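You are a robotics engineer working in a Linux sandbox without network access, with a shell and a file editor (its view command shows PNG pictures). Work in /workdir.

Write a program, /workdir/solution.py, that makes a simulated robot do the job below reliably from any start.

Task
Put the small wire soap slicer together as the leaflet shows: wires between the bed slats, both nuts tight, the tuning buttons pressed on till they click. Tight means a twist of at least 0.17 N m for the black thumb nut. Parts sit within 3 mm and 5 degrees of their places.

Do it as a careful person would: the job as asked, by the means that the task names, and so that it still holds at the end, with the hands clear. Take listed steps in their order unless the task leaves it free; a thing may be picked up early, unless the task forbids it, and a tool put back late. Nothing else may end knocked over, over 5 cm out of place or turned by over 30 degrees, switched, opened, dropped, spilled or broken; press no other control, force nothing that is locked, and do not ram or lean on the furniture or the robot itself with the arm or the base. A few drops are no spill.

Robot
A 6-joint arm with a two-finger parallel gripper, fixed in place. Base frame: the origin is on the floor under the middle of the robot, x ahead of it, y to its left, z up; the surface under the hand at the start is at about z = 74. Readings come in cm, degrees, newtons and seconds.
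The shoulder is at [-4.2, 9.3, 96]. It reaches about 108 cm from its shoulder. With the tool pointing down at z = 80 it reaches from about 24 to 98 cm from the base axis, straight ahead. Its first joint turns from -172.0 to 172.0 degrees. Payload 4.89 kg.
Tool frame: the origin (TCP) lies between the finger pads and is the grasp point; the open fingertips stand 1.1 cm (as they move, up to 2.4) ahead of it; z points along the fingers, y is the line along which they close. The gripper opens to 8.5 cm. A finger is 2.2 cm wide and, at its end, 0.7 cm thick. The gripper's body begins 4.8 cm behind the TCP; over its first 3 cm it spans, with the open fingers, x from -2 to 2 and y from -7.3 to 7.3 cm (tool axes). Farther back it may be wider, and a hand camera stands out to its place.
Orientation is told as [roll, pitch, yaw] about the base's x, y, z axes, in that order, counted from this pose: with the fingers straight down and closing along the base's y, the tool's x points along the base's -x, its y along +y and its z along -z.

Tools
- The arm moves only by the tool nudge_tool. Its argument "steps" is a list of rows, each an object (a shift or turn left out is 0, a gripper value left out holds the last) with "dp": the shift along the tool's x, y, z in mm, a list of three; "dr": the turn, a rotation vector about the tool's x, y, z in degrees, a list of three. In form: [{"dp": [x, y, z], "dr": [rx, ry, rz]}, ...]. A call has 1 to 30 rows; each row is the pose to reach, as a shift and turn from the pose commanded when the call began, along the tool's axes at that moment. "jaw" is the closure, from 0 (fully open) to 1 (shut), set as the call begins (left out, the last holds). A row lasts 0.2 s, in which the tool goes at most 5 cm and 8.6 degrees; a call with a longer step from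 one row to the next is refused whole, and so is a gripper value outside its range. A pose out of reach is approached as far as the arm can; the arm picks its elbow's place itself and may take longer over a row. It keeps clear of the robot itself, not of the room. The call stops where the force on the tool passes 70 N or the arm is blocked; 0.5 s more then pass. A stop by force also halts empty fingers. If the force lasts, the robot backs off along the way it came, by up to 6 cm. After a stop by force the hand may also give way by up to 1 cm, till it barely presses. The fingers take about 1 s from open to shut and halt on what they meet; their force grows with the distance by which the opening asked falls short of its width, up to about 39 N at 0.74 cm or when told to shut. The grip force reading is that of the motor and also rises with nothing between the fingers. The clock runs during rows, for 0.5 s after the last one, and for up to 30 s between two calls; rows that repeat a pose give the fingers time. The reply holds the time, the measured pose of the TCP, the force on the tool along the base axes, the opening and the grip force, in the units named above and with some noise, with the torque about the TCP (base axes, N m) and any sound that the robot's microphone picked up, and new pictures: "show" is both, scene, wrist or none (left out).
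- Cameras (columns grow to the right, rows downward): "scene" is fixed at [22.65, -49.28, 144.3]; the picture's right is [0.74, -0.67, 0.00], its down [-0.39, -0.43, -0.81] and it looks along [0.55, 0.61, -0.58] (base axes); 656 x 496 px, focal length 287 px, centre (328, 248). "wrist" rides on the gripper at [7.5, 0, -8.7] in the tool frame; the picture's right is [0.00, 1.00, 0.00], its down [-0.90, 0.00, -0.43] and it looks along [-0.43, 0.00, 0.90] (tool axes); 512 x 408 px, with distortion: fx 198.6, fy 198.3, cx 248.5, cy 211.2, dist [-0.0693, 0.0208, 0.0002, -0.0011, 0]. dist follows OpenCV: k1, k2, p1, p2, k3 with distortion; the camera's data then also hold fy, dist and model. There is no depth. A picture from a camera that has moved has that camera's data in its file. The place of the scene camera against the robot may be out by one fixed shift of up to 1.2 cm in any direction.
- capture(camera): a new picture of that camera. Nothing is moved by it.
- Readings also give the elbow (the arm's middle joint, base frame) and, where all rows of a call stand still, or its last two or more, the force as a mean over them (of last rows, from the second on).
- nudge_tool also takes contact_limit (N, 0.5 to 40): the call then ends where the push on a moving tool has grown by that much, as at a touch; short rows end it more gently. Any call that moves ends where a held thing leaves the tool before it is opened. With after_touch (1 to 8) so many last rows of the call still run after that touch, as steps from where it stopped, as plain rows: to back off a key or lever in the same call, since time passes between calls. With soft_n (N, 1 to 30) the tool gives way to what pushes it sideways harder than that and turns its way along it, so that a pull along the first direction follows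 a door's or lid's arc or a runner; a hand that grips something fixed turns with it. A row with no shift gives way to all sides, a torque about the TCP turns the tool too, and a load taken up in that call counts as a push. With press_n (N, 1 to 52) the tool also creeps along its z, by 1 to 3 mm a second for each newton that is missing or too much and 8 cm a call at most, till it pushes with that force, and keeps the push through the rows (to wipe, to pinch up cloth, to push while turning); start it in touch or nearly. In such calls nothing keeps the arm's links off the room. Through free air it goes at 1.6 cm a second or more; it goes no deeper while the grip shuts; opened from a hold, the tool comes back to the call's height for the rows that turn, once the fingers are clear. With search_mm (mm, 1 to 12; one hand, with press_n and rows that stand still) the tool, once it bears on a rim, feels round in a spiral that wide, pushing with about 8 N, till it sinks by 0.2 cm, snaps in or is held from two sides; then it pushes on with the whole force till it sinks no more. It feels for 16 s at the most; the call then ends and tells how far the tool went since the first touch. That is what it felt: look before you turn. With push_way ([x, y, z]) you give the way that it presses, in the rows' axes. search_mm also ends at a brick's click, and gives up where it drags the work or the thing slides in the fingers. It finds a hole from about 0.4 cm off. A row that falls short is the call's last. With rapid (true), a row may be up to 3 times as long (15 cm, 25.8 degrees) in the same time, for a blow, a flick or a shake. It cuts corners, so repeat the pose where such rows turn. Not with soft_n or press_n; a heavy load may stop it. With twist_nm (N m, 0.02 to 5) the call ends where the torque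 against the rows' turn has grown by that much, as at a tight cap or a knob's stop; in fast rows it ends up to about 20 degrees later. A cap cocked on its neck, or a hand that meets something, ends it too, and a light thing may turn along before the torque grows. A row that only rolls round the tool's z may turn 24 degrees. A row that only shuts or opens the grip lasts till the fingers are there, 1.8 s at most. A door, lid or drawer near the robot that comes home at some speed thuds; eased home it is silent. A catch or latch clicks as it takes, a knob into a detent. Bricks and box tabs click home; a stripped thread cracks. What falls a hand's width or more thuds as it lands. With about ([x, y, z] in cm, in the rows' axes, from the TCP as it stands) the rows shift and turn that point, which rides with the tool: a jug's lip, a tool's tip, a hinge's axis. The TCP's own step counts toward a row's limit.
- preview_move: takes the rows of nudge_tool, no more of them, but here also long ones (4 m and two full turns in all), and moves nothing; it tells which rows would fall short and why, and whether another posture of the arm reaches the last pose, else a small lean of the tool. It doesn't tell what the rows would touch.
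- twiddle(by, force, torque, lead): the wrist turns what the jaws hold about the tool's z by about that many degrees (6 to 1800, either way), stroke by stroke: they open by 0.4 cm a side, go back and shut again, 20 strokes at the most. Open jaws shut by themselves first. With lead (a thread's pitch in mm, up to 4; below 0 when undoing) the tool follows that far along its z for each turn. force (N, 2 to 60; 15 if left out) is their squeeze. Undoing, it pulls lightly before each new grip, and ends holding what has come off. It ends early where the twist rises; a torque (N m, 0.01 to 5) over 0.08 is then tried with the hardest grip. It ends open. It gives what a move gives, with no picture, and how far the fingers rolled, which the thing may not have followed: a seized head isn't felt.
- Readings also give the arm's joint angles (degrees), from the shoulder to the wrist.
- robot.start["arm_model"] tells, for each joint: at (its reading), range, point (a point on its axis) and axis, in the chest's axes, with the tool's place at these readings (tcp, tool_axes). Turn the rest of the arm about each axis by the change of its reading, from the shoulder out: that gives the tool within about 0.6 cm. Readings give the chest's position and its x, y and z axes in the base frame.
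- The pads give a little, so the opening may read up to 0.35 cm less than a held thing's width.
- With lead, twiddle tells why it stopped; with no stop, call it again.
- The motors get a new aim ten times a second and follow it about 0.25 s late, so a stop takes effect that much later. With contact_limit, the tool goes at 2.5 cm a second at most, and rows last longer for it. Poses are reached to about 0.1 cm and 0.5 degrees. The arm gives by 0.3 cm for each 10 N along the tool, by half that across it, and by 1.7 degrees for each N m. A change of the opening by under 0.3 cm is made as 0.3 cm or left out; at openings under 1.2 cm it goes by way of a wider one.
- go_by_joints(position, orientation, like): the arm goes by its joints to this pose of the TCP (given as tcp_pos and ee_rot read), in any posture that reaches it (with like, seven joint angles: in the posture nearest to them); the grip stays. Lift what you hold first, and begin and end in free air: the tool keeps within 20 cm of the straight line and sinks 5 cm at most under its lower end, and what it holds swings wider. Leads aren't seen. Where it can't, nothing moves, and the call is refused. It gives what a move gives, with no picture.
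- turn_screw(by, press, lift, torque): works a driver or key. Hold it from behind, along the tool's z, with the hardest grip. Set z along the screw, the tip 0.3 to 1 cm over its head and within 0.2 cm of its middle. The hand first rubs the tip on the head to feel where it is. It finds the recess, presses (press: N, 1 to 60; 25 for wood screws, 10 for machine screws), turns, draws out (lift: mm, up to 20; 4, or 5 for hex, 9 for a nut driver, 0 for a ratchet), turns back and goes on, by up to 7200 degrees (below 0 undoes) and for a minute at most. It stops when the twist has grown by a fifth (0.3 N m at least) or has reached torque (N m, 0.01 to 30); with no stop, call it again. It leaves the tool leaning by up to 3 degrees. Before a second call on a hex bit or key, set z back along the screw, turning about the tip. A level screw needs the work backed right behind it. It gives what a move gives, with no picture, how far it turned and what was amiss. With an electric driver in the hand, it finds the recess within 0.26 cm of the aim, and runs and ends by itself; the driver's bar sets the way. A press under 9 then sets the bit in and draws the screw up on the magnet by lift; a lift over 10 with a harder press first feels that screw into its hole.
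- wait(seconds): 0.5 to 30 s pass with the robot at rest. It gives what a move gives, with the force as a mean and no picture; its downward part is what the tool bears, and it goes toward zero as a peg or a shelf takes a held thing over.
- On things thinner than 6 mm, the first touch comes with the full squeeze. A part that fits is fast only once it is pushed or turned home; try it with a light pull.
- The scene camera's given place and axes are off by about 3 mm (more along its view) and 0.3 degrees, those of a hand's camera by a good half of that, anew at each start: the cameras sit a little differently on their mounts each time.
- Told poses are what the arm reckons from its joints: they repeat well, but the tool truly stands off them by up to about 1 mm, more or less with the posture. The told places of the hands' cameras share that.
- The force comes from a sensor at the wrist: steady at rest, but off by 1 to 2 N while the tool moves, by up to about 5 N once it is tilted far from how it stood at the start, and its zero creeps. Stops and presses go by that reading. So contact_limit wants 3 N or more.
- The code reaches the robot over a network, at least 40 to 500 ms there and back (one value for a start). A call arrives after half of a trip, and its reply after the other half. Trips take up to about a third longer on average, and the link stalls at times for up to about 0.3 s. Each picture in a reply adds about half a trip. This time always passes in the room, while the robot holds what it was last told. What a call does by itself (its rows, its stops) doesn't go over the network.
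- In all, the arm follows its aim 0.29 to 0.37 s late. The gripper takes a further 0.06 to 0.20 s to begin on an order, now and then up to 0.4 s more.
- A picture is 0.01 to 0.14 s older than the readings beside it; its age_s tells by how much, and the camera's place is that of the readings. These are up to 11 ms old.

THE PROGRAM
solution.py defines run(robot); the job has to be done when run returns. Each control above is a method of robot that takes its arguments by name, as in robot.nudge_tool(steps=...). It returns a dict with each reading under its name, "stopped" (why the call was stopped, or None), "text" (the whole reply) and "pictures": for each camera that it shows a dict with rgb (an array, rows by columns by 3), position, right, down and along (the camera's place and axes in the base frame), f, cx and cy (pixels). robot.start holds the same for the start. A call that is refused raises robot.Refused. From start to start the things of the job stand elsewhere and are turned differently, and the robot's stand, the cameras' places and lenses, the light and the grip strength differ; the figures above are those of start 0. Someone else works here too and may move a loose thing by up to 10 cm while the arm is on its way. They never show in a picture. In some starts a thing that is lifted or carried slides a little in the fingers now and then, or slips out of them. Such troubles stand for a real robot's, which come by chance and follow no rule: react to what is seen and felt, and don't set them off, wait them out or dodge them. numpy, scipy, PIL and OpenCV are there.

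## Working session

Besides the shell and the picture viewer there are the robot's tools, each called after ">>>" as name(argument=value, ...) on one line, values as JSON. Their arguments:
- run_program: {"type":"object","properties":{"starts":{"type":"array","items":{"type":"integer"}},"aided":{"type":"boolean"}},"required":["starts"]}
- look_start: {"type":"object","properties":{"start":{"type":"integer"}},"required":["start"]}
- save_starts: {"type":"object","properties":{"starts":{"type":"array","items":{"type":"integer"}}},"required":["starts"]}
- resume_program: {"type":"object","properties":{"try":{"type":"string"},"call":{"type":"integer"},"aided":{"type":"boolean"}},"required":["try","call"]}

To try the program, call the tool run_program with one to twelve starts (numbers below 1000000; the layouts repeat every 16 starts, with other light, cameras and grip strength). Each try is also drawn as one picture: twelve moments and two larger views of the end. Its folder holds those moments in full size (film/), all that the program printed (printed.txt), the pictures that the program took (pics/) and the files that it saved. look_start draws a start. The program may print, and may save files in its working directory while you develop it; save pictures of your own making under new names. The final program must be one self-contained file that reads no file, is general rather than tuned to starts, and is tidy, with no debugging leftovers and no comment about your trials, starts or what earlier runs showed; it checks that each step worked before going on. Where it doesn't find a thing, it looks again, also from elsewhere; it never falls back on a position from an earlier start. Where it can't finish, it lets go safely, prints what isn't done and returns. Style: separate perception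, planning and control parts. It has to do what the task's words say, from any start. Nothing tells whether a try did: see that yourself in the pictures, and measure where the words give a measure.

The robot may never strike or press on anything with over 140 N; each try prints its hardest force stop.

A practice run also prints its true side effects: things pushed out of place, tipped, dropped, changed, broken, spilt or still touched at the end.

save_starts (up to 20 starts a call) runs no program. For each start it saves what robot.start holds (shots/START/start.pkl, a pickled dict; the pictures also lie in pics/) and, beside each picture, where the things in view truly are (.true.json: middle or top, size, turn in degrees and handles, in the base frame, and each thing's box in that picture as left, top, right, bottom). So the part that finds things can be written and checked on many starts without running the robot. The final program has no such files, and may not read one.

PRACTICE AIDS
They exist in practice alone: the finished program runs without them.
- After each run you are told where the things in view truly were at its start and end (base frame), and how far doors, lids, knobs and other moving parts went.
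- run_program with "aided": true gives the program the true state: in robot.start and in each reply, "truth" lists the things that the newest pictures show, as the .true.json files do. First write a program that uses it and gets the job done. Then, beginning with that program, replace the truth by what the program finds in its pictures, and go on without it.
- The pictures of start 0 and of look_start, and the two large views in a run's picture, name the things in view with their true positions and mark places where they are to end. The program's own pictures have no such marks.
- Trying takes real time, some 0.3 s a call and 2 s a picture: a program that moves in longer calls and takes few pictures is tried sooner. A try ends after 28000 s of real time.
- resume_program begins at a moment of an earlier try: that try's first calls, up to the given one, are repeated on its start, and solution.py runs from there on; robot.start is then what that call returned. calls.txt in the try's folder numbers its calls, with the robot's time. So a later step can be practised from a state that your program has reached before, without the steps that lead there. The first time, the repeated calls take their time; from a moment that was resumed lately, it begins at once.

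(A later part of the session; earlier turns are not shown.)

>>> run_program(starts=[124,125,126,127,128,129,130,131,132,133,134,135])

```text
start 124: the program ran to its end; ended at 1064 s after 407 calls; force stops 0; side effects: none; picture: runs/038_start124/film.png
truly, at the start (base frame, cm): slicer frame middle [62.2, 57.2, 76.8], turned -137.0 degrees; four wire arm middle [40.6, 83.3, 81.0], turned -30.0 degrees; bed slat middle [82.8, 43.4, 76.7], turned -46.0 degrees; bed slat middle [86.1, 40.0, 76.7], turned -46.0 degrees; bed slat middle [89.3, 36.6, 76.7], turned -46.0 degrees; bed slat middle [92.6, 33.2, 76.7], turned -46.0 degrees; bed slat middle [95.8, 29.8, 76.7], turned -46.0 degrees; bearing strap middle [60.5, 35.9, 74.4], turned 79.0 degrees; bearing strap middle [67.0, 29.3, 75.2], turned -23.0 degrees; tuning button middle [28.3, 72.4, 75.5], turned -45.0 degrees; tuning button middle [32.1, 67.7, 75.5], turned 162.0 degrees; tuning button middle [36.1, 64.7, 75.5], turned -45.0 degrees; tuning button middle [40.0, 60.8, 75.5], turned -45.0 degrees; black thumb nut middle [72.8, 32.6, 75.5], turned -46.0 degrees; black thumb nut middle [84.6, 20.3, 75.5], turned -46.0 degrees
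truly, at the end (base frame, cm): slicer frame middle [62.0, 57.2, 76.8], turned -139.0 degrees; four wire arm middle [61.0, 58.5, 82.8], turned -139.0 degrees; bed slat middle [65.5, 61.9, 78.1], turned -139.0 degrees; bed slat middle [63.3, 60.1, 78.1], turned -139.0 degrees; bed slat middle [61.1, 58.2, 78.1], turned -139.0 degrees; bed slat middle [59.0, 56.4, 78.1], turned -139.0 degrees; bed slat middle [56.8, 54.5, 78.1], turned -139.0 degrees; bearing strap middle [74.8, 58.4, 78.4], turned -139.0 degrees; bearing strap middle [59.0, 44.9, 78.4], turned 41.0 degrees; tuning button middle [52.4, 61.9, 79.7], turned -59.0 degrees; tuning button middle [54.6, 63.7, 79.7], turned 142.0 degrees; tuning button middle [56.8, 65.6, 79.7], turned -64.0 degrees; tuning button middle [59.0, 67.5, 79.7], turned -50.0 degrees; black thumb nut middle [76.4, 56.5, 79.6], turned -49.0 degrees; black thumb nut middle [60.6, 42.9, 79.6], turned 97.0 degrees; soap slicer leaflet middle [89.0, 72.8, 87.3], turned -34.0 degrees
Trying again: the button is not where it was.
The slicer is assembled.

start 125: the program ran to its end; ended at 938 s after 385 calls; force stops 0; side effects: none; picture: runs/038_start125/film.png
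truly, at the start (base frame, cm): slicer frame middle [41.3, 57.6, 76.8], turned -38.0 degrees; four wire arm middle [17.5, 81.7, 81.0], turned -41.0 degrees; bed slat middle [60.7, 42.7, 76.7], turned -49.0 degrees; bed slat middle [63.8, 39.1, 76.7], turned -49.0 degrees; bed slat middle [66.9, 35.6, 76.7], turned -49.0 degrees; bed slat middle [70.0, 32.0, 76.7], turned -49.0 degrees; bed slat middle [73.1, 28.5, 76.7], turned -49.0 degrees; bearing strap middle [37.4, 36.9, 74.4], turned -169.0 degrees; bearing strap middle [55.8, 17.5, 75.2], turned -135.0 degrees; tuning button middle [6.9, 73.5, 75.5], turned -40.0 degrees; tuning button middle [11.1, 71.1, 75.5], turned -41.0 degrees; tuning button middle [15.2, 67.5, 75.5], turned -41.0 degrees; tuning button middle [20.5, 63.2, 75.5], turned -155.0 degrees; black thumb nut middle [50.3, 32.4, 75.5], turned -49.0 degrees; black thumb nut middle [62.6, 18.4, 75.5], turned 169.0 degrees; slicer arm board middle [20.1, 77.2, 74.4], turned -41.0 degrees
truly, at the end (base frame, cm): slicer frame middle [41.3, 57.7, 76.8], turned -38.0 degrees; four wire arm middle [40.2, 56.3, 82.8], turned -38.0 degrees; bed slat middle [35.9, 60.1, 78.1], turned -38.0 degrees; bed slat middle [38.2, 58.3, 78.1], turned -38.0 degrees; bed slat middle [40.4, 56.6, 78.1], turned -38.0 degrees; bed slat middle [42.7, 54.8, 78.1], turned -38.0 degrees; bed slat middle [44.9, 53.1, 78.1], turned -38.0 degrees; bearing strap middle [37.6, 69.8, 78.4], turned 142.0 degrees; bearing strap middle [53.9, 57.1, 78.4], turned -38.0 degrees; tuning button middle [38.5, 47.3, 79.7], turned -122.0 degrees; tuning button middle [36.3, 49.0, 79.7], turned -107.0 degrees; tuning button middle [34.0, 50.8, 79.7], turned -123.0 degrees; tuning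 button middle [31.8, 52.6, 79.7], turned -119.0 degrees; black thumb nut middle [39.2, 71.9, 79.6], turned 46.0 degrees; black thumb nut middle [55.5, 59.0, 79.6], turned -133.0 degrees; soap slicer leaflet middle [62.4, 75.5, 87.3], turned -43.0 degrees
The slicer is assembled.

start 126: the program ran to its end; ended at 1072 s after 447 calls; force stops 0; side effects: none; picture: runs/038_start126/film.png
truly, at the start (base frame, cm): slicer frame middle [56.1, 69.1, 76.8], turned 41.0 degrees; four wire arm middle [36.7, 91.8, 81.0], turned -30.0 degrees; bed slat middle [75.2, 58.8, 76.7], turned -45.0 degrees; bed slat middle [78.5, 55.5, 76.7], turned -45.0 degrees; bed slat middle [81.8, 52.2, 76.7], turned -45.0 degrees; bed slat middle [85.2, 48.9, 76.7], turned -45.0 degrees; bed slat middle [88.5, 45.5, 76.7], turned -45.0 degrees; bearing strap middle [53.8, 47.4, 74.4], turned -90.0 degrees; bearing strap middle [83.7, 30.2, 74.4], turned -8.0 degrees; tuning button middle [38.7, 75.5, 75.5], turned -135.0 degrees; black thumb nut middle [63.5, 47.8, 75.5], turned -179.0 degrees; black thumb nut middle [77.5, 35.8, 75.5], turned -45.0 degrees; slicer parts board middle [77.1, 47.5, 74.4], turned -45.0 degrees
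truly, at the end (base frame, cm): slicer frame middle [53.3, 65.7, 76.8], turned 63.0 degrees; four wire arm middle [54.8, 64.9, 82.8], turned 63.0 degrees; bed slat middle [52.0, 60.0, 78.1], turned 63.0 degrees; bed slat middle [53.2, 62.5, 78.1], turned 63.0 degrees; bed slat middle [54.5, 65.1, 78.1], turned 63.0 degrees; bed slat middle [55.8, 67.6, 78.1], turned 63.0 degrees; bed slat middle [57.1, 70.2, 78.1], turned 64.0 degrees; bearing strap middle [42.1, 59.7, 78.4], turned -117.0 degrees; bearing strap middle [51.5, 78.2, 78.4], turned 64.0 degrees; tuning button middle [64.0, 65.1, 79.7], turned -57.0 degrees; tuning button middle [62.7, 62.5, 79.7], turned -35.0 degrees; tuning button middle [61.4, 60.0, 79.7], turned -18.0 degrees; tuning button middle [60.1, 57.4, 79.7], turned -161.0 degrees; black thumb nut middle [39.8, 60.8, 79.6], turned -126.0 degrees; black thumb nut middle [49.1, 79.4, 79.6], turned 105.0 degrees; slicer arm board middle [34.8, 88.6, 74.4], turned -30.0 degrees
Trying again: the nut is not where it was.
The slicer is assembled.

start 127: the program ran to its end; ended at 940 s after 375 calls; force stops 0; side effects: none; picture: runs/038_start127/film.png
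truly, at the start (base frame, cm): slicer frame middle [46.1, 61.9, 76.8], turned -41.0 degrees; four wire arm middle [28.5, 85.9, 81.0], turned -54.0 degrees; bed slat middle [68.1, 51.7, 76.7], turned -45.0 degrees; bed slat middle [71.5, 48.4, 76.7], turned -45.0 degrees; bed slat middle [74.8, 45.1, 76.7], turned -45.0 degrees; bed slat middle [78.1, 41.8, 76.7], turned -45.0 degrees; bed slat middle [80.4, 37.1, 76.7], turned -53.0 degrees; bearing strap middle [83.0, 22.2, 74.4], turned 12.0 degrees; bearing strap middle [69.7, 19.9, 74.9], turned -162.0 degrees; tuning button middle [12.1, 84.1, 75.5], turned -54.0 degrees; tuning button middle [15.3, 79.7, 75.5], turned -54.0 degrees; tuning button middle [18.6, 75.2, 75.5], turned -54.0 degrees; tuning button middle [21.8, 70.8, 75.5], turned -54.0 degrees; black thumb nut middle [58.4, 40.7, 75.5], turned -45.0 degrees; black thumb nut middle [70.8, 30.2, 75.5], turned -66.0 degrees; slicer parts board middle [70.1, 40.4, 74.4], turned -45.0 degrees
truly, at the end (base frame, cm): slicer frame middle [45.9, 61.8, 76.8], turned -41.0 degrees; four wire arm middle [44.8, 60.6, 82.8], turned -41.0 degrees; bed slat middle [40.7, 64.5, 78.1], turned -41.0 degrees; bed slat middle [42.9, 62.7, 78.1], turned -41.0 degrees; bed slat middle [45.0, 60.8, 78.1], turned -41.0 degrees; bed slat middle [47.2, 58.9, 78.1], turned -41.0 degrees; bed slat middle [49.4, 57.0, 78.1], turned -41.0 degrees; bearing strap middle [58.6, 60.6, 78.4], turned -41.0 degrees; bearing strap middle [42.9, 74.2, 78.4], turned 139.0 degrees; tuning button middle [42.8, 51.7, 79.7], turned -141.0 degrees; tuning button middle [40.6, 53.5, 79.7], turned -141.0 degrees; tuning button middle [38.4, 55.4, 79.7], turned -141.0 degrees; tuning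 button middle [36.3, 57.3, 79.7], turned -19.0 degrees; black thumb nut middle [44.6, 76.1, 79.6], turned 38.0 degrees; black thumb nut middle [60.3, 62.5, 79.6], turned -24.0 degrees; soap slicer leaflet middle [75.3, 78.8, 87.3], turned -32.0 degrees
The slicer is assembled.

start 128: the program ran to its end; ended at 1116 s after 373 calls; force stops 0; side effects: none; picture: runs/038_start128/film.png
truly, at the start (base frame, cm): slicer frame middle [52.0, 44.7, 76.8], turned 162.0 degrees; four wire arm middle [32.3, 69.2, 81.0], turned -38.0 degrees; bed slat middle [71.7, 34.0, 76.7], turned -45.0 degrees; bed slat middle [75.0, 30.7, 76.7], turned -45.0 degrees; bed slat middle [78.3, 27.4, 76.7], turned -45.0 degrees; bed slat middle [81.6, 24.1, 76.7], turned -45.0 degrees; bed slat middle [85.0, 20.8, 76.7], turned -45.0 degrees; bearing strap middle [82.8, 5.7, 74.4], turned -122.0 degrees; bearing strap middle [59.7, 13.2, 74.4], turned -135.0 degrees; tuning button middle [17.0, 63.1, 75.5], turned -38.0 degrees; tuning button middle [21.3, 59.7, 75.5], turned -38.0 degrees; tuning button middle [25.6, 56.3, 75.5], turned -38.0 degrees; tuning button middle [29.9, 52.9, 75.5], turned -38.0 degrees; black thumb nut middle [61.9, 23.1, 75.5], turned -45.0 degrees; black thumb nut middle [74.0, 11.0, 75.5], turned -45.0 degrees; slicer arm board middle [29.9, 66.2, 74.4], turned -38.0 degrees
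truly, at the end (base frame, cm): slicer frame middle [52.0, 44.7, 76.8], turned 162.0 degrees; four wire arm middle [52.5, 46.3, 82.8], turned 162.0 degrees; bed slat middle [52.4, 45.9, 78.1], turned 162.0 degrees; bed slat middle [49.7, 46.9, 78.1], turned 162.0 degrees; bed slat middle [47.0, 47.8, 78.1], turned 162.0 degrees; bearing strap middle [39.9, 41.0, 78.4], turned -18.0 degrees; tuning button middle [17.0, 63.1, 75.5], turned -38.0 degrees; tuning button middle [34.8, 58.5, 75.5], turned -119.0 degrees; black thumb nut middle [39.0, 38.5, 79.6], turned 36.0 degrees; slicer arm board middle [29.9, 66.2, 74.4], turned -38.0 degrees; soap slicer leaflet middle [75.6, 61.4, 87.3], turned -45.0 degrees
Trying again: the button slipped from the fingers.
Trying again: there is no free way.
Trying again: there is no free way.
Trying again: there is no free way.
Trying again: there is no free way.
Trying again: there is no free way.
Trying again: there is no free way.
Trying again: there is no free way.
Trying again: there is no free way.
Giving up: the button could not be put in place.
Not done: 2 of 4 button seats are empty.

start 129: the program ran to its end; ended at 1046 s after 405 calls; force stops 0; side effects: none; picture: runs/038_start129/film.png
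truly, at the start (base frame, cm): slicer frame middle [66.2, 54.0, 76.8], turned -49.0 degrees; four wire arm middle [45.2, 76.5, 81.0], turned -56.0 degrees; bed slat middle [81.2, 44.3, 76.7], turned -44.0 degrees; bed slat middle [84.6, 41.0, 76.7], turned -44.0 degrees; bed slat middle [88.0, 37.8, 76.7], turned -44.0 degrees; bed slat middle [91.4, 34.6, 76.7], turned -44.0 degrees; bed slat middle [94.8, 31.3, 76.7], turned -44.0 degrees; bearing strap middle [59.3, 36.6, 74.4], turned 41.0 degrees; bearing strap middle [96.7, 20.2, 74.4], turned -118.0 degrees; tuning button middle [28.8, 75.3, 75.5], turned -56.0 degrees; tuning button middle [31.9, 70.8, 75.5], turned -56.0 degrees; tuning button middle [35.0, 66.2, 75.5], turned -56.0 degrees; tuning button middle [38.0, 61.6, 75.5], turned -56.0 degrees; black thumb nut middle [71.7, 33.1, 75.5], turned -44.0 degrees; black thumb nut middle [84.3, 20.3, 75.5], turned -93.0 degrees
truly, at the end (base frame, cm): slicer frame middle [65.2, 53.1, 76.8], turned -49.0 degrees; four wire arm middle [63.9, 51.9, 82.8], turned -49.0 degrees; bed slat middle [60.4, 56.5, 78.1], turned -49.0 degrees; bed slat middle [62.3, 54.3, 78.1], turned -49.0 degrees; bed slat middle [64.2, 52.2, 78.1], turned -49.0 degrees; bed slat middle [66.1, 50.1, 78.1], turned -49.0 degrees; bed slat middle [67.9, 47.9, 78.1], turned -49.0 degrees; bearing strap middle [64.0, 65.7, 78.4], turned 131.0 degrees; bearing strap middle [77.6, 50.0, 78.4], turned 131.0 degrees; tuning button middle [60.6, 43.4, 79.7], turned -134.0 degrees; tuning button middle [58.7, 45.5, 79.7], turned -134.0 degrees; tuning button middle [56.9, 47.7, 79.7], turned -135.0 degrees; tuning button middle [55.0, 49.9, 79.7], turned -15.0 degrees; black thumb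 nut middle [66.0, 67.4, 79.6], turned 44.0 degrees; black thumb nut middle [79.5, 51.6, 79.6], turned -59.0 degrees; soap slicer leaflet middle [84.9, 76.2, 87.3], turned -44.0 degrees
Trying again: the slat is not where it was.
The slicer is assembled.

start 130: the program ran to its end; ended at 953 s after 385 calls; force stops 0; side effects: none; picture: runs/038_start130/film.png
truly, at the start (base frame, cm): slicer frame middle [64.1, 51.3, 76.8], turned -50.0 degrees; four wire arm middle [42.9, 71.6, 81.0], turned -35.0 degrees; bed slat middle [78.7, 41.1, 76.7], turned -45.0 degrees; bed slat middle [82.0, 37.8, 76.7], turned -45.0 degrees; bed slat middle [85.4, 34.5, 76.7], turned -45.0 degrees; bed slat middle [88.7, 31.2, 76.7], turned -45.0 degrees; bed slat middle [92.0, 27.9, 76.7], turned -45.0 degrees; bearing strap middle [66.8, 25.6, 75.2], turned 70.0 degrees; bearing strap middle [56.0, 34.1, 74.4], turned -97.0 degrees; tuning button middle [28.0, 64.5, 75.5], turned -35.0 degrees; tuning button middle [32.5, 61.4, 75.5], turned -35.0 degrees; tuning button middle [37.0, 58.3, 75.5], turned -35.0 degrees; tuning button middle [41.6, 55.1, 75.5], turned -35.0 degrees; black thumb nut middle [69.0, 30.2, 75.5], turned -45.0 degrees; black thumb nut middle [80.0, 18.1, 75.5], turned -83.0 degrees; slicer parts board middle [80.7, 29.8, 74.4], turned -45.0 degrees
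truly, at the end (base frame, cm): slicer frame middle [64.1, 51.3, 76.8], turned -50.0 degrees; four wire arm middle [62.8, 50.2, 82.8], turned -50.0 degrees; bed slat middle [59.4, 54.8, 78.1], turned -50.0 degrees; bed slat middle [61.2, 52.6, 78.1], turned -50.0 degrees; bed slat middle [63.1, 50.5, 78.1], turned -50.0 degrees; bed slat middle [64.8, 48.2, 78.1], turned -50.0 degrees; bed slat middle [66.7, 46.0, 78.1], turned -50.0 degrees; bearing strap middle [76.3, 48.0, 78.4], turned 130.0 degrees; bearing strap middle [63.0, 63.9, 78.4], turned -51.0 degrees; tuning button middle [59.3, 41.7, 79.7], turned -115.0 degrees; tuning button middle [57.5, 43.9, 79.7], turned -115.0 degrees; tuning button middle [55.7, 46.1, 79.7], turned -99.0 degrees; tuning button middle [53.8, 48.3, 79.7], turned 6.0 degrees; black thumb nut middle [65.1, 65.6, 79.6], turned 44.0 degrees; black thumb nut middle [78.3, 49.6, 79.6], turned -35.0 degrees; soap slicer leaflet middle [81.8, 72.2, 87.3], turned -43.0 degrees
The slicer is assembled.

start 131: the program ran to its end; ended at 1189 s after 402 calls; force stops 0; side effects: none; picture: runs/038_start131/film.png
truly, at the start (base frame, cm): slicer frame middle [55.3, 62.8, 76.8], turned 51.0 degrees; four wire arm middle [32.5, 85.7, 81.0], turned -49.0 degrees; bed slat middle [75.2, 52.5, 76.7], turned 99.0 degrees; bed slat middle [79.7, 47.3, 76.7], turned -47.0 degrees; bed slat middle [82.9, 43.9, 76.7], turned -47.0 degrees; bed slat middle [86.1, 40.5, 76.7], turned -47.0 degrees; bed slat middle [89.3, 37.1, 76.7], turned -47.0 degrees; bearing strap middle [91.9, 22.6, 74.4], turned -27.0 degrees; bearing strap middle [68.0, 28.9, 75.2], turned -63.0 degrees; tuning button middle [15.1, 81.9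, 75.5], turned -33.0 degrees; tuning button middle [20.0, 78.3, 75.5], turned -49.0 degrees; tuning button middle [23.6, 74.2, 75.5], turned -49.0 degrees; tuning button middle [27.2, 70.0, 75.5], turned -49.0 degrees; black thumb nut middle [66.4, 40.0, 75.5], turned -47.0 degrees; black thumb nut middle [78.1, 27.7, 75.5], turned -47.0 degrees; slicer parts board middle [78.1, 39.3, 74.4], turned -47.0 degrees
truly, at the end (base frame, cm): slicer frame middle [55.1, 62.8, 76.8], turned 54.0 degrees; four wire arm middle [56.5, 61.8, 82.8], turned 54.0 degrees; bed slat middle [52.8, 57.4, 78.1], turned 54.0 degrees; bed slat middle [54.5, 59.7, 78.1], turned 54.0 degrees; bed slat middle [56.2, 62.0, 78.1], turned 54.0 degrees; bed slat middle [58.0, 64.3, 78.1], turned 54.0 degrees; bed slat middle [59.6, 66.6, 78.1], turned 54.0 degrees; bearing strap middle [55.3, 75.5, 78.4], turned 54.0 degrees; bearing strap middle [43.1, 58.7, 78.4], turned -126.0 degrees; tuning button middle [65.6, 60.5, 79.7], turned -68.0 degrees; tuning button middle [63.9, 58.2, 79.7], turned -85.0 degrees; tuning button middle [62.2, 55.8, 79.7], turned -69.0 degrees; tuning button middle [60.6, 53.5, 79.7], turned -69.0 degrees; black thumb nut middle [41.0, 60.2, 79.6], turned -50.0 degrees; black thumb nut middle [53.2, 77.0, 79.6], turned 68.0 degrees; soap slicer leaflet middle [73.2, 86.4, 87.3], turned -56.0 degrees
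Trying again: the nut is not where it was.
The slicer is assembled.

start 132: the program ran to its end; ended at 1079 s after 401 calls; force stops 0; side effects: none; picture: runs/038_start132/film.png
truly, at the start (base frame, cm): slicer frame middle [41.6, 64.4, 76.8], turned -145.0 degrees; four wire arm middle [18.8, 92.0, 81.0], turned -63.0 degrees; bed slat middle [61.1, 51.7, 76.7], turned -45.0 degrees; bed slat middle [64.4, 48.4, 76.7], turned -45.0 degrees; bed slat middle [67.7, 45.1, 76.7], turned -45.0 degrees; bed slat middle [71.0, 41.8, 76.7], turned -45.0 degrees; bed slat middle [74.4, 38.4, 76.7], turned -45.0 degrees; bearing strap middle [54.8, 26.8, 75.0], turned -8.0 degrees; bearing strap middle [66.7, 18.4, 74.4], turned -142.0 degrees; tuning button middle [5.9, 82.6, 75.5], turned -46.0 degrees; tuning button middle [9.7, 78.6, 75.5], turned -46.0 degrees; tuning button middle [14.5, 73.8, 75.5], turned 123.0 degrees; tuning button middle [17.3, 70.7, 75.5], turned -46.0 degrees; black thumb nut middle [53.1, 40.2, 75.5], turned 44.0 degrees; black thumb nut middle [63.8, 30.5, 75.5], turned -117.0 degrees; slicer arm board middle [19.2, 83.9, 74.4], turned -46.0 degrees
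truly, at the end (base frame, cm): slicer frame middle [41.6, 64.4, 76.8], turned -145.0 degrees; four wire arm middle [40.7, 65.8, 82.8], turned -145.0 degrees; bed slat middle [45.5, 68.8, 78.1], turned -145.0 degrees; bed slat middle [43.1, 67.2, 78.1], turned -145.0 degrees; bed slat middle [40.8, 65.6, 78.1], turned -145.0 degrees; bed slat middle [38.5, 63.9, 78.1], turned -145.0 degrees; bed slat middle [36.2, 62.2, 78.1], turned -145.0 degrees; bearing strap middle [54.3, 64.5, 78.4], turned 35.0 degrees; bearing strap middle [37.3, 52.4, 78.4], turned 35.0 degrees; tuning button middle [32.5, 70.0, 79.7], turned -71.0 degrees; tuning button middle [34.8, 71.6, 79.7], turned -56.0 degrees; tuning button middle [37.2, 73.3, 79.7], turned 98.0 degrees; tuning button middle [39.5, 74.9, 79.7], turned -71.0 degrees; black thumb nut middle [55.8, 62.4, 79.6], turned -18.0 degrees; black thumb nut middle [38.8, 50.4, 79.6], turned 2.0 degrees; soap slicer leaflet middle [63.0, 81.4, 87.3], turned -40.0 degrees
Trying again: the button is not where it was.
The slicer is assembled.

start 133: the program ran to its end; ended at 991 s after 407 calls; force stops 0; side effects: none; picture: runs/038_start133/film.png
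truly, at the start (base frame, cm): slicer frame middle [55.3, 52.5, 76.8], turned -38.0 degrees; four wire arm middle [33.0, 74.7, 81.0], turned -34.0 degrees; bed slat middle [69.6, 39.8, 76.7], turned 126.0 degrees; bed slat middle [74.7, 36.4, 76.7], turned -45.0 degrees; bed slat middle [78.0, 33.1, 76.7], turned -45.0 degrees; bed slat middle [81.3, 29.7, 76.7], turned -45.0 degrees; bed slat middle [84.6, 26.4, 76.7], turned -45.0 degrees; bearing strap middle [95.0, 25.5, 74.4], turned 99.0 degrees; bearing strap middle [50.9, 30.3, 74.4], turned 122.0 degrees; tuning button middle [18.1, 67.5, 75.5], turned -34.0 degrees; tuning button middle [22.7, 64.4, 75.5], turned -34.0 degrees; tuning button middle [27.2, 61.3, 75.5], turned -34.0 degrees; tuning button middle [32.9, 56.4, 75.5], turned -126.0 degrees; black thumb nut middle [61.6, 28.8, 75.5], turned -45.0 degrees; black thumb nut middle [75.6, 16.1, 75.5], turned 0.0 degrees; slicer arm board middle [30.8, 71.6, 74.4], turned -34.0 degrees
truly, at the end (base frame, cm): slicer frame middle [55.3, 52.5, 76.8], turned -38.0 degrees; four wire arm middle [54.3, 51.1, 82.8], turned -38.0 degrees; bed slat middle [50.0, 55.0, 78.1], turned -38.0 degrees; bed slat middle [52.2, 53.2, 78.1], turned -38.0 degrees; bed slat middle [54.5, 51.4, 78.1], turned -38.0 degrees; bed slat middle [56.7, 49.7, 78.1], turned -38.0 degrees; bed slat middle [59.0, 47.9, 78.1], turned -38.0 degrees; bearing strap middle [68.0, 51.8, 78.4], turned -38.0 degrees; bearing strap middle [51.7, 64.7, 78.4], turned 142.0 degrees; tuning button middle [52.7, 42.1, 79.7], turned -116.0 degrees; tuning button middle [50.5, 43.9, 79.7], turned -102.0 degrees; tuning button middle [48.2, 45.7, 79.7], turned -112.0 degrees; tuning button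 middle [46.0, 47.4, 79.7], turned -73.0 degrees; black thumb nut middle [53.2, 66.7, 79.6], turned 19.0 degrees; black thumb nut middle [69.6, 53.9, 79.6], turned 60.0 degrees; soap slicer leaflet middle [77.0, 69.5, 87.3], turned -46.0 degrees
Trying again: the nut slipped from the fingers.
The slicer is assembled.

start 134: the program ran to its end; ended at 1081 s after 385 calls; force stops 0; side effects: none; picture: runs/038_start134/film.png
truly, at the start (base frame, cm): slicer frame middle [52.6, 50.0, 76.8], turned -35.0 degrees; four wire arm middle [35.3, 74.2, 81.0], turned -39.0 degrees; bed slat middle [72.1, 39.7, 76.7], turned -45.0 degrees; bed slat middle [75.3, 36.4, 76.7], turned -45.0 degrees; bed slat middle [78.6, 33.0, 76.7], turned -45.0 degrees; bed slat middle [81.9, 29.7, 76.7], turned -45.0 degrees; bed slat middle [83.8, 25.5, 76.7], turned -47.0 degrees; bearing strap middle [96.6, 27.2, 74.4], turned -78.0 degrees; bearing strap middle [64.8, 33.9, 75.2], turned 43.0 degrees; tuning button middle [19.8, 68.4, 75.5], turned -39.0 degrees; tuning button middle [23.7, 67.1, 75.5], turned 107.0 degrees; tuning button middle [28.3, 61.4, 75.5], turned -39.0 degrees; tuning button middle [32.6, 57.9, 75.5], turned -39.0 degrees; black thumb nut middle [59.8, 28.7, 75.5], turned -30.0 degrees; black thumb nut middle [74.2, 16.7, 75.5], turned -45.0 degrees; slicer parts board middle [73.9, 28.3, 74.4], turned -45.0 degrees
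truly, at the end (base frame, cm): slicer frame middle [52.5, 50.0, 76.8], turned -35.0 degrees; four wire arm middle [51.5, 48.6, 82.8], turned -35.0 degrees; bed slat middle [47.0, 52.1, 78.1], turned -35.0 degrees; bed slat middle [49.4, 50.5, 78.1], turned -35.0 degrees; bed slat middle [51.7, 48.9, 78.1], turned -35.0 degrees; bed slat middle [54.1, 47.3, 78.1], turned -35.0 degrees; bed slat middle [56.4, 45.6, 78.1], turned -35.0 degrees; bearing strap middle [65.3, 50.0, 78.4], turned 146.0 degrees; bearing strap middle [48.2, 62.0, 78.4], turned 145.0 degrees; tuning button middle [50.4, 39.5, 79.7], turned -112.0 degrees; tuning button middle [48.0, 41.1, 79.7], turned 42.0 degrees; tuning button middle [45.7, 42.8, 79.7], turned -105.0 degrees; tuning button middle [43.3, 44.4, 79.7], turned -120.0 degrees; black thumb nut middle [49.7, 64.1, 79.6], turned 72.0 degrees; black thumb nut middle [66.7, 52.1, 79.6], turned 18.0 degrees; soap slicer leaflet middle [79.1, 67.8, 87.3], turned -45.0 degrees
Trying again: the slat is not where it was.
The slicer is assembled.

start 135: the program ran to its end; ended at 957 s after 404 calls; force stops 0; side effects: none; picture: runs/038_start135/film.png
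truly, at the start (base frame, cm): slicer frame middle [44.1, 55.0, 76.8], turned -147.0 degrees; four wire arm middle [30.4, 80.3, 81.0], turned -46.0 degrees; bed slat middle [64.6, 48.2, 76.7], turned -45.0 degrees; bed slat middle [67.9, 44.9, 76.7], turned -45.0 degrees; bed slat middle [71.2, 41.5, 76.7], turned -45.0 degrees; bed slat middle [74.6, 38.2, 76.7], turned -45.0 degrees; bed slat middle [77.9, 34.9, 76.7], turned -45.0 degrees; bearing strap middle [79.2, 25.3, 74.4], turned -108.0 degrees; bearing strap middle [50.8, 33.1, 75.2], turned 19.0 degrees; tuning button middle [14.4, 76.3, 75.5], turned -46.0 degrees; tuning button middle [18.2, 72.3, 75.5], turned -46.0 degrees; tuning button middle [22.0, 68.4, 75.5], turned -46.0 degrees; tuning button middle [25.8, 64.4, 75.5], turned -46.0 degrees; black thumb nut middle [54.9, 37.2, 75.5], turned -45.0 degrees; black thumb nut middle [66.9, 25.2, 75.5], turned -45.0 degrees
truly, at the end (base frame, cm): slicer frame middle [44.1, 55.0, 76.8], turned -146.0 degrees; four wire arm middle [43.1, 56.4, 82.8], turned -146.0 degrees; bed slat middle [48.1, 59.3, 78.1], turned -147.0 degrees; bed slat middle [45.7, 57.7, 78.1], turned -146.0 degrees; bed slat middle [43.4, 56.1, 78.1], turned -147.0 degrees; bed slat middle [41.0, 54.6, 78.1], turned -147.0 degrees; bed slat middle [38.6, 53.0, 78.1], turned -147.0 degrees; bearing strap middle [39.5, 43.1, 78.4], turned 34.0 degrees; bearing strap middle [56.8, 54.6, 78.4], turned 33.0 degrees; tuning button middle [35.0, 60.7, 79.7], turned -73.0 degrees; tuning button middle [37.4, 62.3, 79.7], turned -73.0 degrees; tuning button middle [39.8, 63.9, 79.7], turned -57.0 degrees; tuning button middle [42.2, 65.5, 79.7], turned -56.0 degrees; black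 thumb nut middle [58.3, 52.5, 79.6], turned -70.0 degrees; black thumb nut middle [40.9, 41.0, 79.6], turned 70.0 degrees; slicer arm board middle [27.7, 77.7, 74.4], turned -46.0 degrees
The slicer is assembled.
```

```bash
cd /workdir; cat src/50_planner.py; tail -32 runs/038_start128/calls.txt | tr '\n' ';'; ls runs/038_start128/pics | grep wrist.png | tail -14 | tr '\n' ' '
```

```text
# ======================================================================================
# Planning: grips, viewpoints and free ways in the scene
# ======================================================================================

REACH_MARGIN, EASY_REACH = 0.3, 1.0
WALL_MARGIN = 3.0
LOOK_HEIGHT = 4.5              # behind a grip, for the last look at a part
APPROACH = (0.0, 1.1, 2.2, 3.3, LOOK_HEIGHT)
DETOUR_RADII = (15.0, 17.0, 20.0)      # about the frame's middle
LONGEST_DETOUR = 32.0                  # beyond the straight way


class Mishap(Exception):
    """A step did not work out, or there is no way to do it."""


class Impasse(Mishap):
    """A mishap after which trying again makes no sense."""


@dataclass
class Transfer:
    """The way to take a part to its seat."""
    spin: float                # the part's turn about its z in which the hold applies
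    hold: np.ndarray
    seat: np.ndarray           # turned as the part will sit


class Planner:
    """Answers where the hand can go."""

    def __init__(self, kinematics, scene):
        self.kinematics, self.scene = kinematics, scene
        self.caution = 0.0     # a further berth, after the arm has met something unforeseen

    # ---- reach and room ----

    def outward(self, pose):
        return unit((pose[:3, 3] - self.kinematics.base) * (1, 1, 0))

    def reach(self, pose):
        return self.kinematics.posture(pose)[2]

    def way_in(self, pose):
        """The level direction that brings the arm within reach and off the table's ends; zero if it is there."""
        scene, way = self.scene, np.zeros(3)
        if self.reach(pose) <= REACH_MARGIN:
            way -= self.outward(pose)
        if min(scene.inset(self.kinematics.joints(pose))[0] - JOINT_RADIUS - self.caution,
               scene.inset(apply(pose, hand_points(4.0)))[0]) < WALL_MARGIN:
            along = scene.table_axes[0]
            way += along * np.sign(scene.table_limits[:, 0].mean() - pose[:3, 3] @ along)
        return unit(way)

    def drawn_in(self, pose):
        """The pose, shifted till the arm can take it."""
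        for _ in range(80):
            way = self.way_in(pose)
            if not way.any():
                break
            pose = shift(*0.5 * way) @ pose
        return pose

    def leaned(self, pose, pivot):
        """The pose, leaned about a point on its z till the arm can take it."""
        centre = apply(pose, pivot * Z)
        for _ in range(24):
            way = self.way_in(pose)
            if not way.any():
                break
            pose = shift(*centre) @ turn(np.cross(Z, way)) @ shift(*-centre) @ pose
        return pose

    def clearance(self, pose, points, without=(), limit=1.5):
        """Least distance of the wrist, and of these points of the tool, from the room and the things in it."""
        scene, radius = self.scene, JOINT_RADIUS + self.caution
        points, joints = apply(pose, points), self.kinematics.joints(pose)
        return min(scene.clearance(points, without, limit), scene.headroom(points),
                   scene.clearance(joints, without, limit + radius) - radius, scene.headroom(joints) - radius)

    def room(self, pose, opening, without=(), limit=0.45):
        """Clearance of the hand at this pose, apart from what is right under the fingertips."""
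        return self.clearance(raised(pose, 0.35), hand_points(round(opening, 1)), without, limit)

    def awkwardness(self, pose, opening, without=(), approach=(0.0,)):
        """A cost for the last joint's turn and for lack of room, at a pose and these distances behind it."""
        room = 0.45 if self.kinematics.spare(pose) >= 0 else -math.inf
        for distance in approach:
            if room > -0.1:
                room = min(room, self.room(backed(pose, distance), opening, without))
        return abs(self.kinematics.posture(pose)[1]) / 60 + 40 * (0.45 - room) if room > -0.1 else math.inf

    def hidden(self, thing, pose):
        """The share of a part that other things hide from the camera, with the hand at this pose."""
        points = thing.points
        points = points[::len(points) // 50 + 1] + 0.2 * Z
        return Solids(self.scene.solids([thing])).blocks((pose @ LENS)[:3, 3], points).mean()

    # ---- grips ----

    def grip(self, thing, spin, hold):
        """The grip on an upright part."""
        handling = HANDLING[thing.kind]
        return Grip(self.leaned(thing.pose @ turn(Z, spin) @ hold, handling.pivot), handling.width, handling.opening)

    def transfer(self, thing, seat, any_spin=True):
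        """The best way to take a part to its seat; None if there is none from where it lies."""
        handling, options = HANDLING[thing.kind], []
        if lean(thing.pose) > 30:
            return None
        for hold in handling.holds:
            picks, places = [], []
            for spin in handling.spins:
                pose = self.grip(thing, spin, hold).pose
                cost = gap(pose, thing.pose @ turn(Z, spin) @ hold)[1]
                cost += 6 * self.hidden(thing, backed(pose, LOOK_HEIGHT))
                picks.append((cost + self.awkwardness(pose, handling.opening, [thing], APPROACH), spin))
            for spin in handling.spins if any_spin else (0,):
                pose = self.scene.frame.pose @ seat @ turn(Z, spin) @ hold
                places.append((self.awkwardness(pose, handling.opening, [thing]), spin))
            pick, place = min(picks), min(places)
            options.append((pick[0] + place[0], Transfer(pick[1], hold, seat @ turn(Z, place[1]))))
        cost, transfer = min(options, key=lambda option: option[0])
        return transfer if cost < math.inf else None

    def rescue(self, thing):
        """The free grip from which a fallen or hemmed-in part is best stood up elsewhere; None if there is none."""
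        options = [(cost + righting(thing.kind, inverse(grip.pose) @ thing.pose, grip.opening)[0], grip)
                   for cost, grip in pinches(thing)]
        least, best = math.inf, None
        for cost, grip in sorted(options, key=lambda option: option[0]):
            if cost > least:
                break
            if thing.distance(apply(grip.pose, hand_points(round(grip.opening, 1))), 0.2) < 0.1:
                continue
            total = cost + 2 * self.awkwardness(grip.pose, grip.opening, [thing], APPROACH)
            if total < least and self.kinematics.spare(backed(grip.pose, LOOK_HEIGHT)) > 0:
                least, best = total, grip
        return best

    def resting_place(self, thing, in_hand, opening):
        """The hand's pose that sets a held part down on a free, level spot, as upright as may be; or None."""
        scene, own = self.scene, apply(in_hand, body(thing.kind)[1])
        hand, ground = righting(thing.kind, in_hand, opening)[1], [thing] + scene.all("board")
        points = np.vstack([hand_points(round(opening, 1)), own])
        ticks = np.arange(-45, 46, 3.0)
        spots = [upright(*(thing.position[:2] + step), 0) for step in itertools.product(ticks, ticks)]
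        spots = [spot for spot in sorted(spots, key=lambda spot: gap(spot, thing.pose)[0])
                 if scene.inset(spot[:3, 3]).min() > 9
                 and self.reach(hand_pose((*spot[:2, 3], scene.level + 16), 0)) > EASY_REACH]
        for room in (5.0, 1.0):
            for spot in spots:
                base = scene.rest(thing.kind, spot)[0]
                if scene.clearance(apply(base, [Z]), ground, room + 1) < room + 1:
                    continue
                for yaw in range(0, 360, 45):
                    pose = upright(*base[:3, 3], yaw) @ hand
                    part = apply(pose, own)
                    depths = scene.board_depth(part)
                    if ((depths.min() > 0.2 * room or depths.max() < -0.5 * room) and scene.inset(part).min() > 3
                            and scene.clearance(part, ground, room) >= room
                            and self.kinematics.spare(raised(pose, 4.0)) > EASY_REACH and not self.way_in(pose).any()
                            and self.clearance(raised(pose, 1.5), points, [thing]) > 0.9):
                        return pose
        return None

    def straddle(self, slat, perch):
        """How the fingertips reach round the top of a perched slat's stop, leaning clear of the mounted arm."""
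        places = [perch] + [slat.pose @ shift(0, side * STRADDLE_PLAY, PIN_HEIGHT) for side in SIDES]

        def cost(hold):
            return (180 - lean(hold)) / 5 + sum(self.awkwardness(place @ hold, STRADDLE_OPENING, [slat], APPROACH)
                                                for place in places)

        hold = min(STRADDLES, key=cost)
        if cost(hold) == math.inf:
            raise Mishap("there is no room to reach a slat under the arm")
        return hold

    def stroke(self, seat, without):
        """The headings (on the frame) between which the hand can turn a nut clockwise."""
        handling, step, longest = HANDLING["nut"], 6, 102
        poses = {yaw: self.scene.frame.pose @ seat @ turn(Z, yaw) @ handling.holds[0] for yaw in range(0, 360, step)}
        rolls = {yaw: self.kinematics.posture(pose)[1] for yaw, pose in poses.items()}
        rooms = {yaw: self.room(pose, handling.opening, without, 0.6) if abs(rolls[yaw]) < 155 else -1.0
                 for yaw, pose in poses.items()}
        options = []
        for first, span in itertools.product(poses, range(36, longest + 1, step)):
            yaws = [yaw % 360 for yaw in range(first, first - span - 1, -step)]
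            room = min(rooms[yaw] for yaw in yaws)
            if room > 0.45:
                options.append((span + 60 * room - max(abs(rolls[yaw]) for yaw in yaws) / 6, first, first - span))
        if not options:
            raise Mishap("there is no room to turn a nut")
        return max(options)[1:]

    # ---- ways ----

    def slack(self, way, points, without):
        """By how much the wrist and these points of the tool keep more than the needed distance on a way."""
        first, last = (self.clearance(pose, points, without) - 0.15 for pose in (way[0], way[-1]))
        ends, least = [(way[0], first), (way[-1], max(last, 0.3))], math.inf
        for start, goal in zip(way, way[1:]):
            for pose in self.kinematics.path(start, goal, 1.5, 8.0):
                needed = min(1.4, *(room + 0.2 * math.hypot(*(pose - end)[:2, 3]) for end, room in ends))
                least = min(least, self.clearance(pose, points, without) - needed)
                if least < -0.8:
                    return least
        return least

    def detours(self, start, goal):
        """Chains of poses that lead round the frame, inside the table's edges, between two poses at one height."""
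        centre = np.append(self.scene.frame.position[:2], start[2, 3])
        ends, chains = [pose[:3, 3] - centre for pose in (start, goal)], []
        for radius, sense in itertools.product(DETOUR_RADII, SIDES):
            first, last = (math.degrees(math.acos(radius / max(radius, np.linalg.norm(end)))) for end in ends)
            span = (sense * (bearing(ends[1]) - bearing(ends[0]))) % 360 - first - last
            if 0 < span < 200:
                angles = bearing(ends[0]) + sense * (first + np.linspace(0, span, math.ceil(span / 35) + 1))
                places = np.array([ends[0], *(radius * turn(Z, angle)[:3, 0] for angle in angles), ends[1]]) + centre
                lengths = np.cumsum(np.linalg.norm(np.diff(places, axis=0), axis=1))
                poses = [self.kinematics.between(start, goal, length / lengths[-1]) for length in lengths[:-1]]
                poses = [shift(*place - pose[:3, 3]) @ pose for place, pose in zip(places[1:], poses)]
                if (lengths[-1] < gap(start, goal)[0] + LONGEST_DETOUR and self.scene.inset(places[1:-1]).min() > 5
                        and not any(self.way_in(pose).any() for pose in poses)):
                    chains.append((lengths[-1], [start, *poses, goal]))
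        return [chain for _, chain in sorted(chains, key=lambda item: item[0])]

    def route(self, start, goal, points, load=None):
        """The lowest way up, across and down on which the wrist and these points of the tool keep clear.

        A load is taken round the work rather than over it, where there is room for that.
        """
        lowest, tried = max(start[2, 3], goal[2, 3], self.scene.level + 6 * self.caution), []
        for height in np.arange(lowest, max(lowest, self.scene.level + 36) + 1, 2.0):
            corners = [raised(pose, height - pose[2, 3]) for pose in (start, goal)]
            choices = [[self.drawn_in(pose), self.leaned(pose, 0)] if self.way_in(pose).any() else [pose]
                       for pose in corners]
            chains = list(itertools.product(*choices))
            if load and height < lowest + 5:
                chains += self.detours(*chains[0])
            for vias in chains:
                if min(self.kinematics.spare(pose) for pose in vias) >= 0:
                    tried.append((self.slack([start, *vias, goal], points, [load]), [*vias, goal]))
                    if tried[-1][0] >= 0:
                        return tried[-1][1]
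        slack, way = max(tried, key=lambda option: option[0], default=(-math.inf, None))
        if slack < -0.5:
            raise Mishap("there is no free way")
        return way

    # ---- viewpoints ----

    def lookout(self, point, height, swing=0.0):
        """A pose from which the wrist camera sees a point, with the hand swung about the vertical."""
        pose = hand_pose((*point[:2], self.scene.level + height), 0)
        pose = self.drawn_in(pose @ turn(Z, -self.kinematics.posture(pose)[1] - swing))
        while pose[2, 3] < self.scene.level + 36 and self.clearance(pose, hand_points(FULL_OPENING)) < 1.45:
            pose = self.drawn_in(raised(pose, 2.0))
        return pose

    def viewpoints(self, thing):
        """Three poses that show a part closely, from different sides."""
        height = thing.points[:, 2].max() + 4.0 - self.scene.level
        poses = {swing: self.lookout(thing.centre, height, swing) for swing in range(-150, 151, 30)}
        merits = {swing: (1.05 - self.hidden(thing, pose)) / math.dist((pose @ LENS)[:3, 3], thing.centre)
                  for swing, pose in poses.items()}
        spread = [swings for swings in itertools.combinations(poses, 3)
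                  if min(abs(wrap(a - b)) for a, b in itertools.combinations(swings, 2)) >= 90]
        swings = max(spread, key=lambda swings: sum(merits[swing] - 1e-6 * abs(swing) for swing in swings))
        return [poses[swing] for swing in swings]

    # ---- the frame's place ----

    def least_reach(self, frame_pose):
        """The reach to spare at the worst of the seats, with the frame at this pose."""
        return min(self.reach(raised(frame_pose @ seat @ HANDLING[kind].holds[0], HANDLING[kind].hover))
                   for kind, seats in SEATS.items() for seat in seats if kind != "strap")

    def nearer_frame_pose(self):
        """The least move of the frame that brings all its seats within easy reach."""
        scene, frame = self.scene, self.scene.frame
        inward, moving = -self.outward(frame.pose), [frame, *scene.mounted]

        def effort(move):
            distance = math.hypot(*move[:2])
            return max(distance / 4.5, 1) + distance / 9 + abs(move[2]) / 60

        moves = itertools.product(np.arange(0, 12.1, 0.75), np.arange(-4, 4.1, 1.0), range(-25, 26, 5))
        for depth, side, angle in sorted(moves, key=effort):
            pose = shift(*depth * inward + side * np.cross(Z, inward)) @ frame.pose @ turn(Z, angle)
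            if self.least_reach(pose) > EASY_REACH + 0.4:
                *way, end = (Thing("frame", blend(frame.pose, pose, share)).points for share in (0.25, 0.5, 0.75, 1))
                if (scene.inset(end).min() > 1.0 and scene.clearance(end, moving, 1.0) > 0.9
                        and all(scene.clearance(points, moving, 1.0) > 0.3 for points in way)):
                    return pose
        raise Mishap("there is no room to draw the frame nearer")

    def frame_hold(self, target):
        """The hold by which the frame is best slid to a pose."""
        def cost(hold):
            return (hold[:2, 3] @ hold[:2, 3] + self.awkwardness(self.scene.frame.pose @ hold, FRAME_OPENING)
                    + self.awkwardness(target @ hold, FRAME_OPENING, self.scene.things))

        hold = min(FRAME_HOLDS, key=cost)
        if cost(hold) == math.inf:
            raise Mishap("there is no free grip on the frame")
        return hold


342 992.7 s nudge_tool;343 997.5 s nudge_tool;344 998.8 s nudge_tool;345 1004.0 s nudge_tool;346 1005.3 s nudge_tool;347 1011.4 s nudge_tool;348 1012.7 s nudge_tool;349 1020.1 s nudge_tool;350 1021.7 s nudge_tool;351 1024.0 s nudge_tool;352 1025.2 s go_by_joints;353 1027.3 s nudge_tool;354 1028.9 s nudge_tool;355 1033.3 s nudge_tool;356 1037.1 s nudge_tool;357 1038.3 s go_by_joints;358 1040.3 s nudge_tool;359 1041.9 s nudge_tool;360 1047.5 s nudge_tool;361 1048.8 s nudge_tool;362 1053.6 s nudge_tool;363 1054.8 s nudge_tool;364 1059.5 s nudge_tool;365 1060.8 s nudge_tool;366 1069.0 s nudge_tool;367 1073.0 s nudge_tool;368 1074.3 s nudge_tool;369 1078.7 s nudge_tool;370 1079.9 s nudge_tool;371 1084.3 s nudge_tool;372 1085.6 s nudge_tool;373 1115.6 s nudge_tool;375_wrist.png 377_wrist.png 386_wrist.png 388_wrist.png 390_wrist.png 393_wrist.png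 395_wrist.png 397_wrist.png 411_wrist.png 413_wrist.png 415_wrist.png 418_wrist.png 421_wrist.png 423_wrist.png 
```

View /workdir/runs/038_start128/film.png

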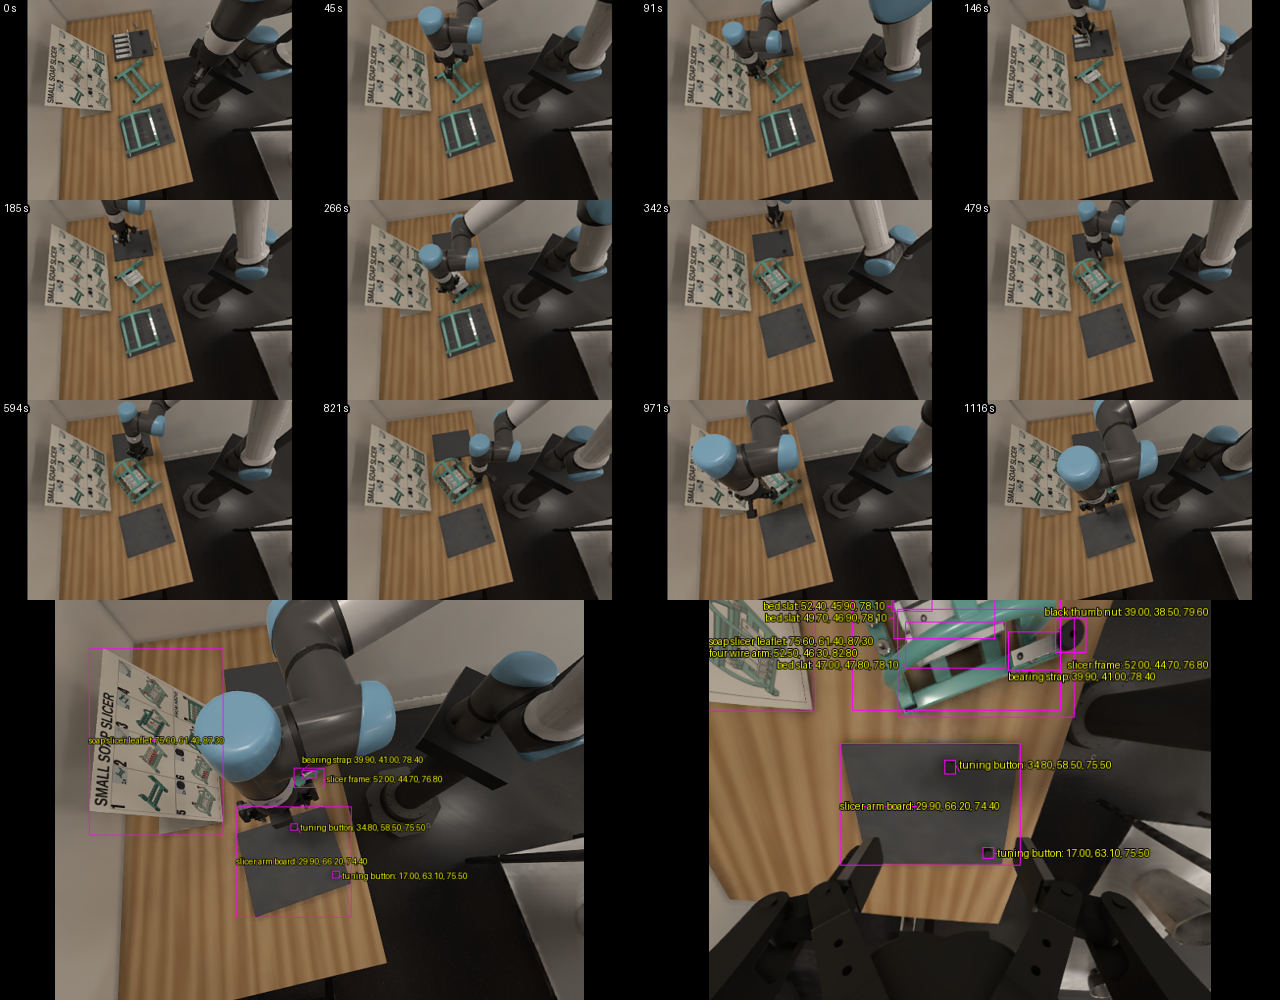

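>>> save_starts(starts=[128])

```text
shots/128: start.pkl, pics/000_scene.true.json, pics/000_wrist.true.json
```

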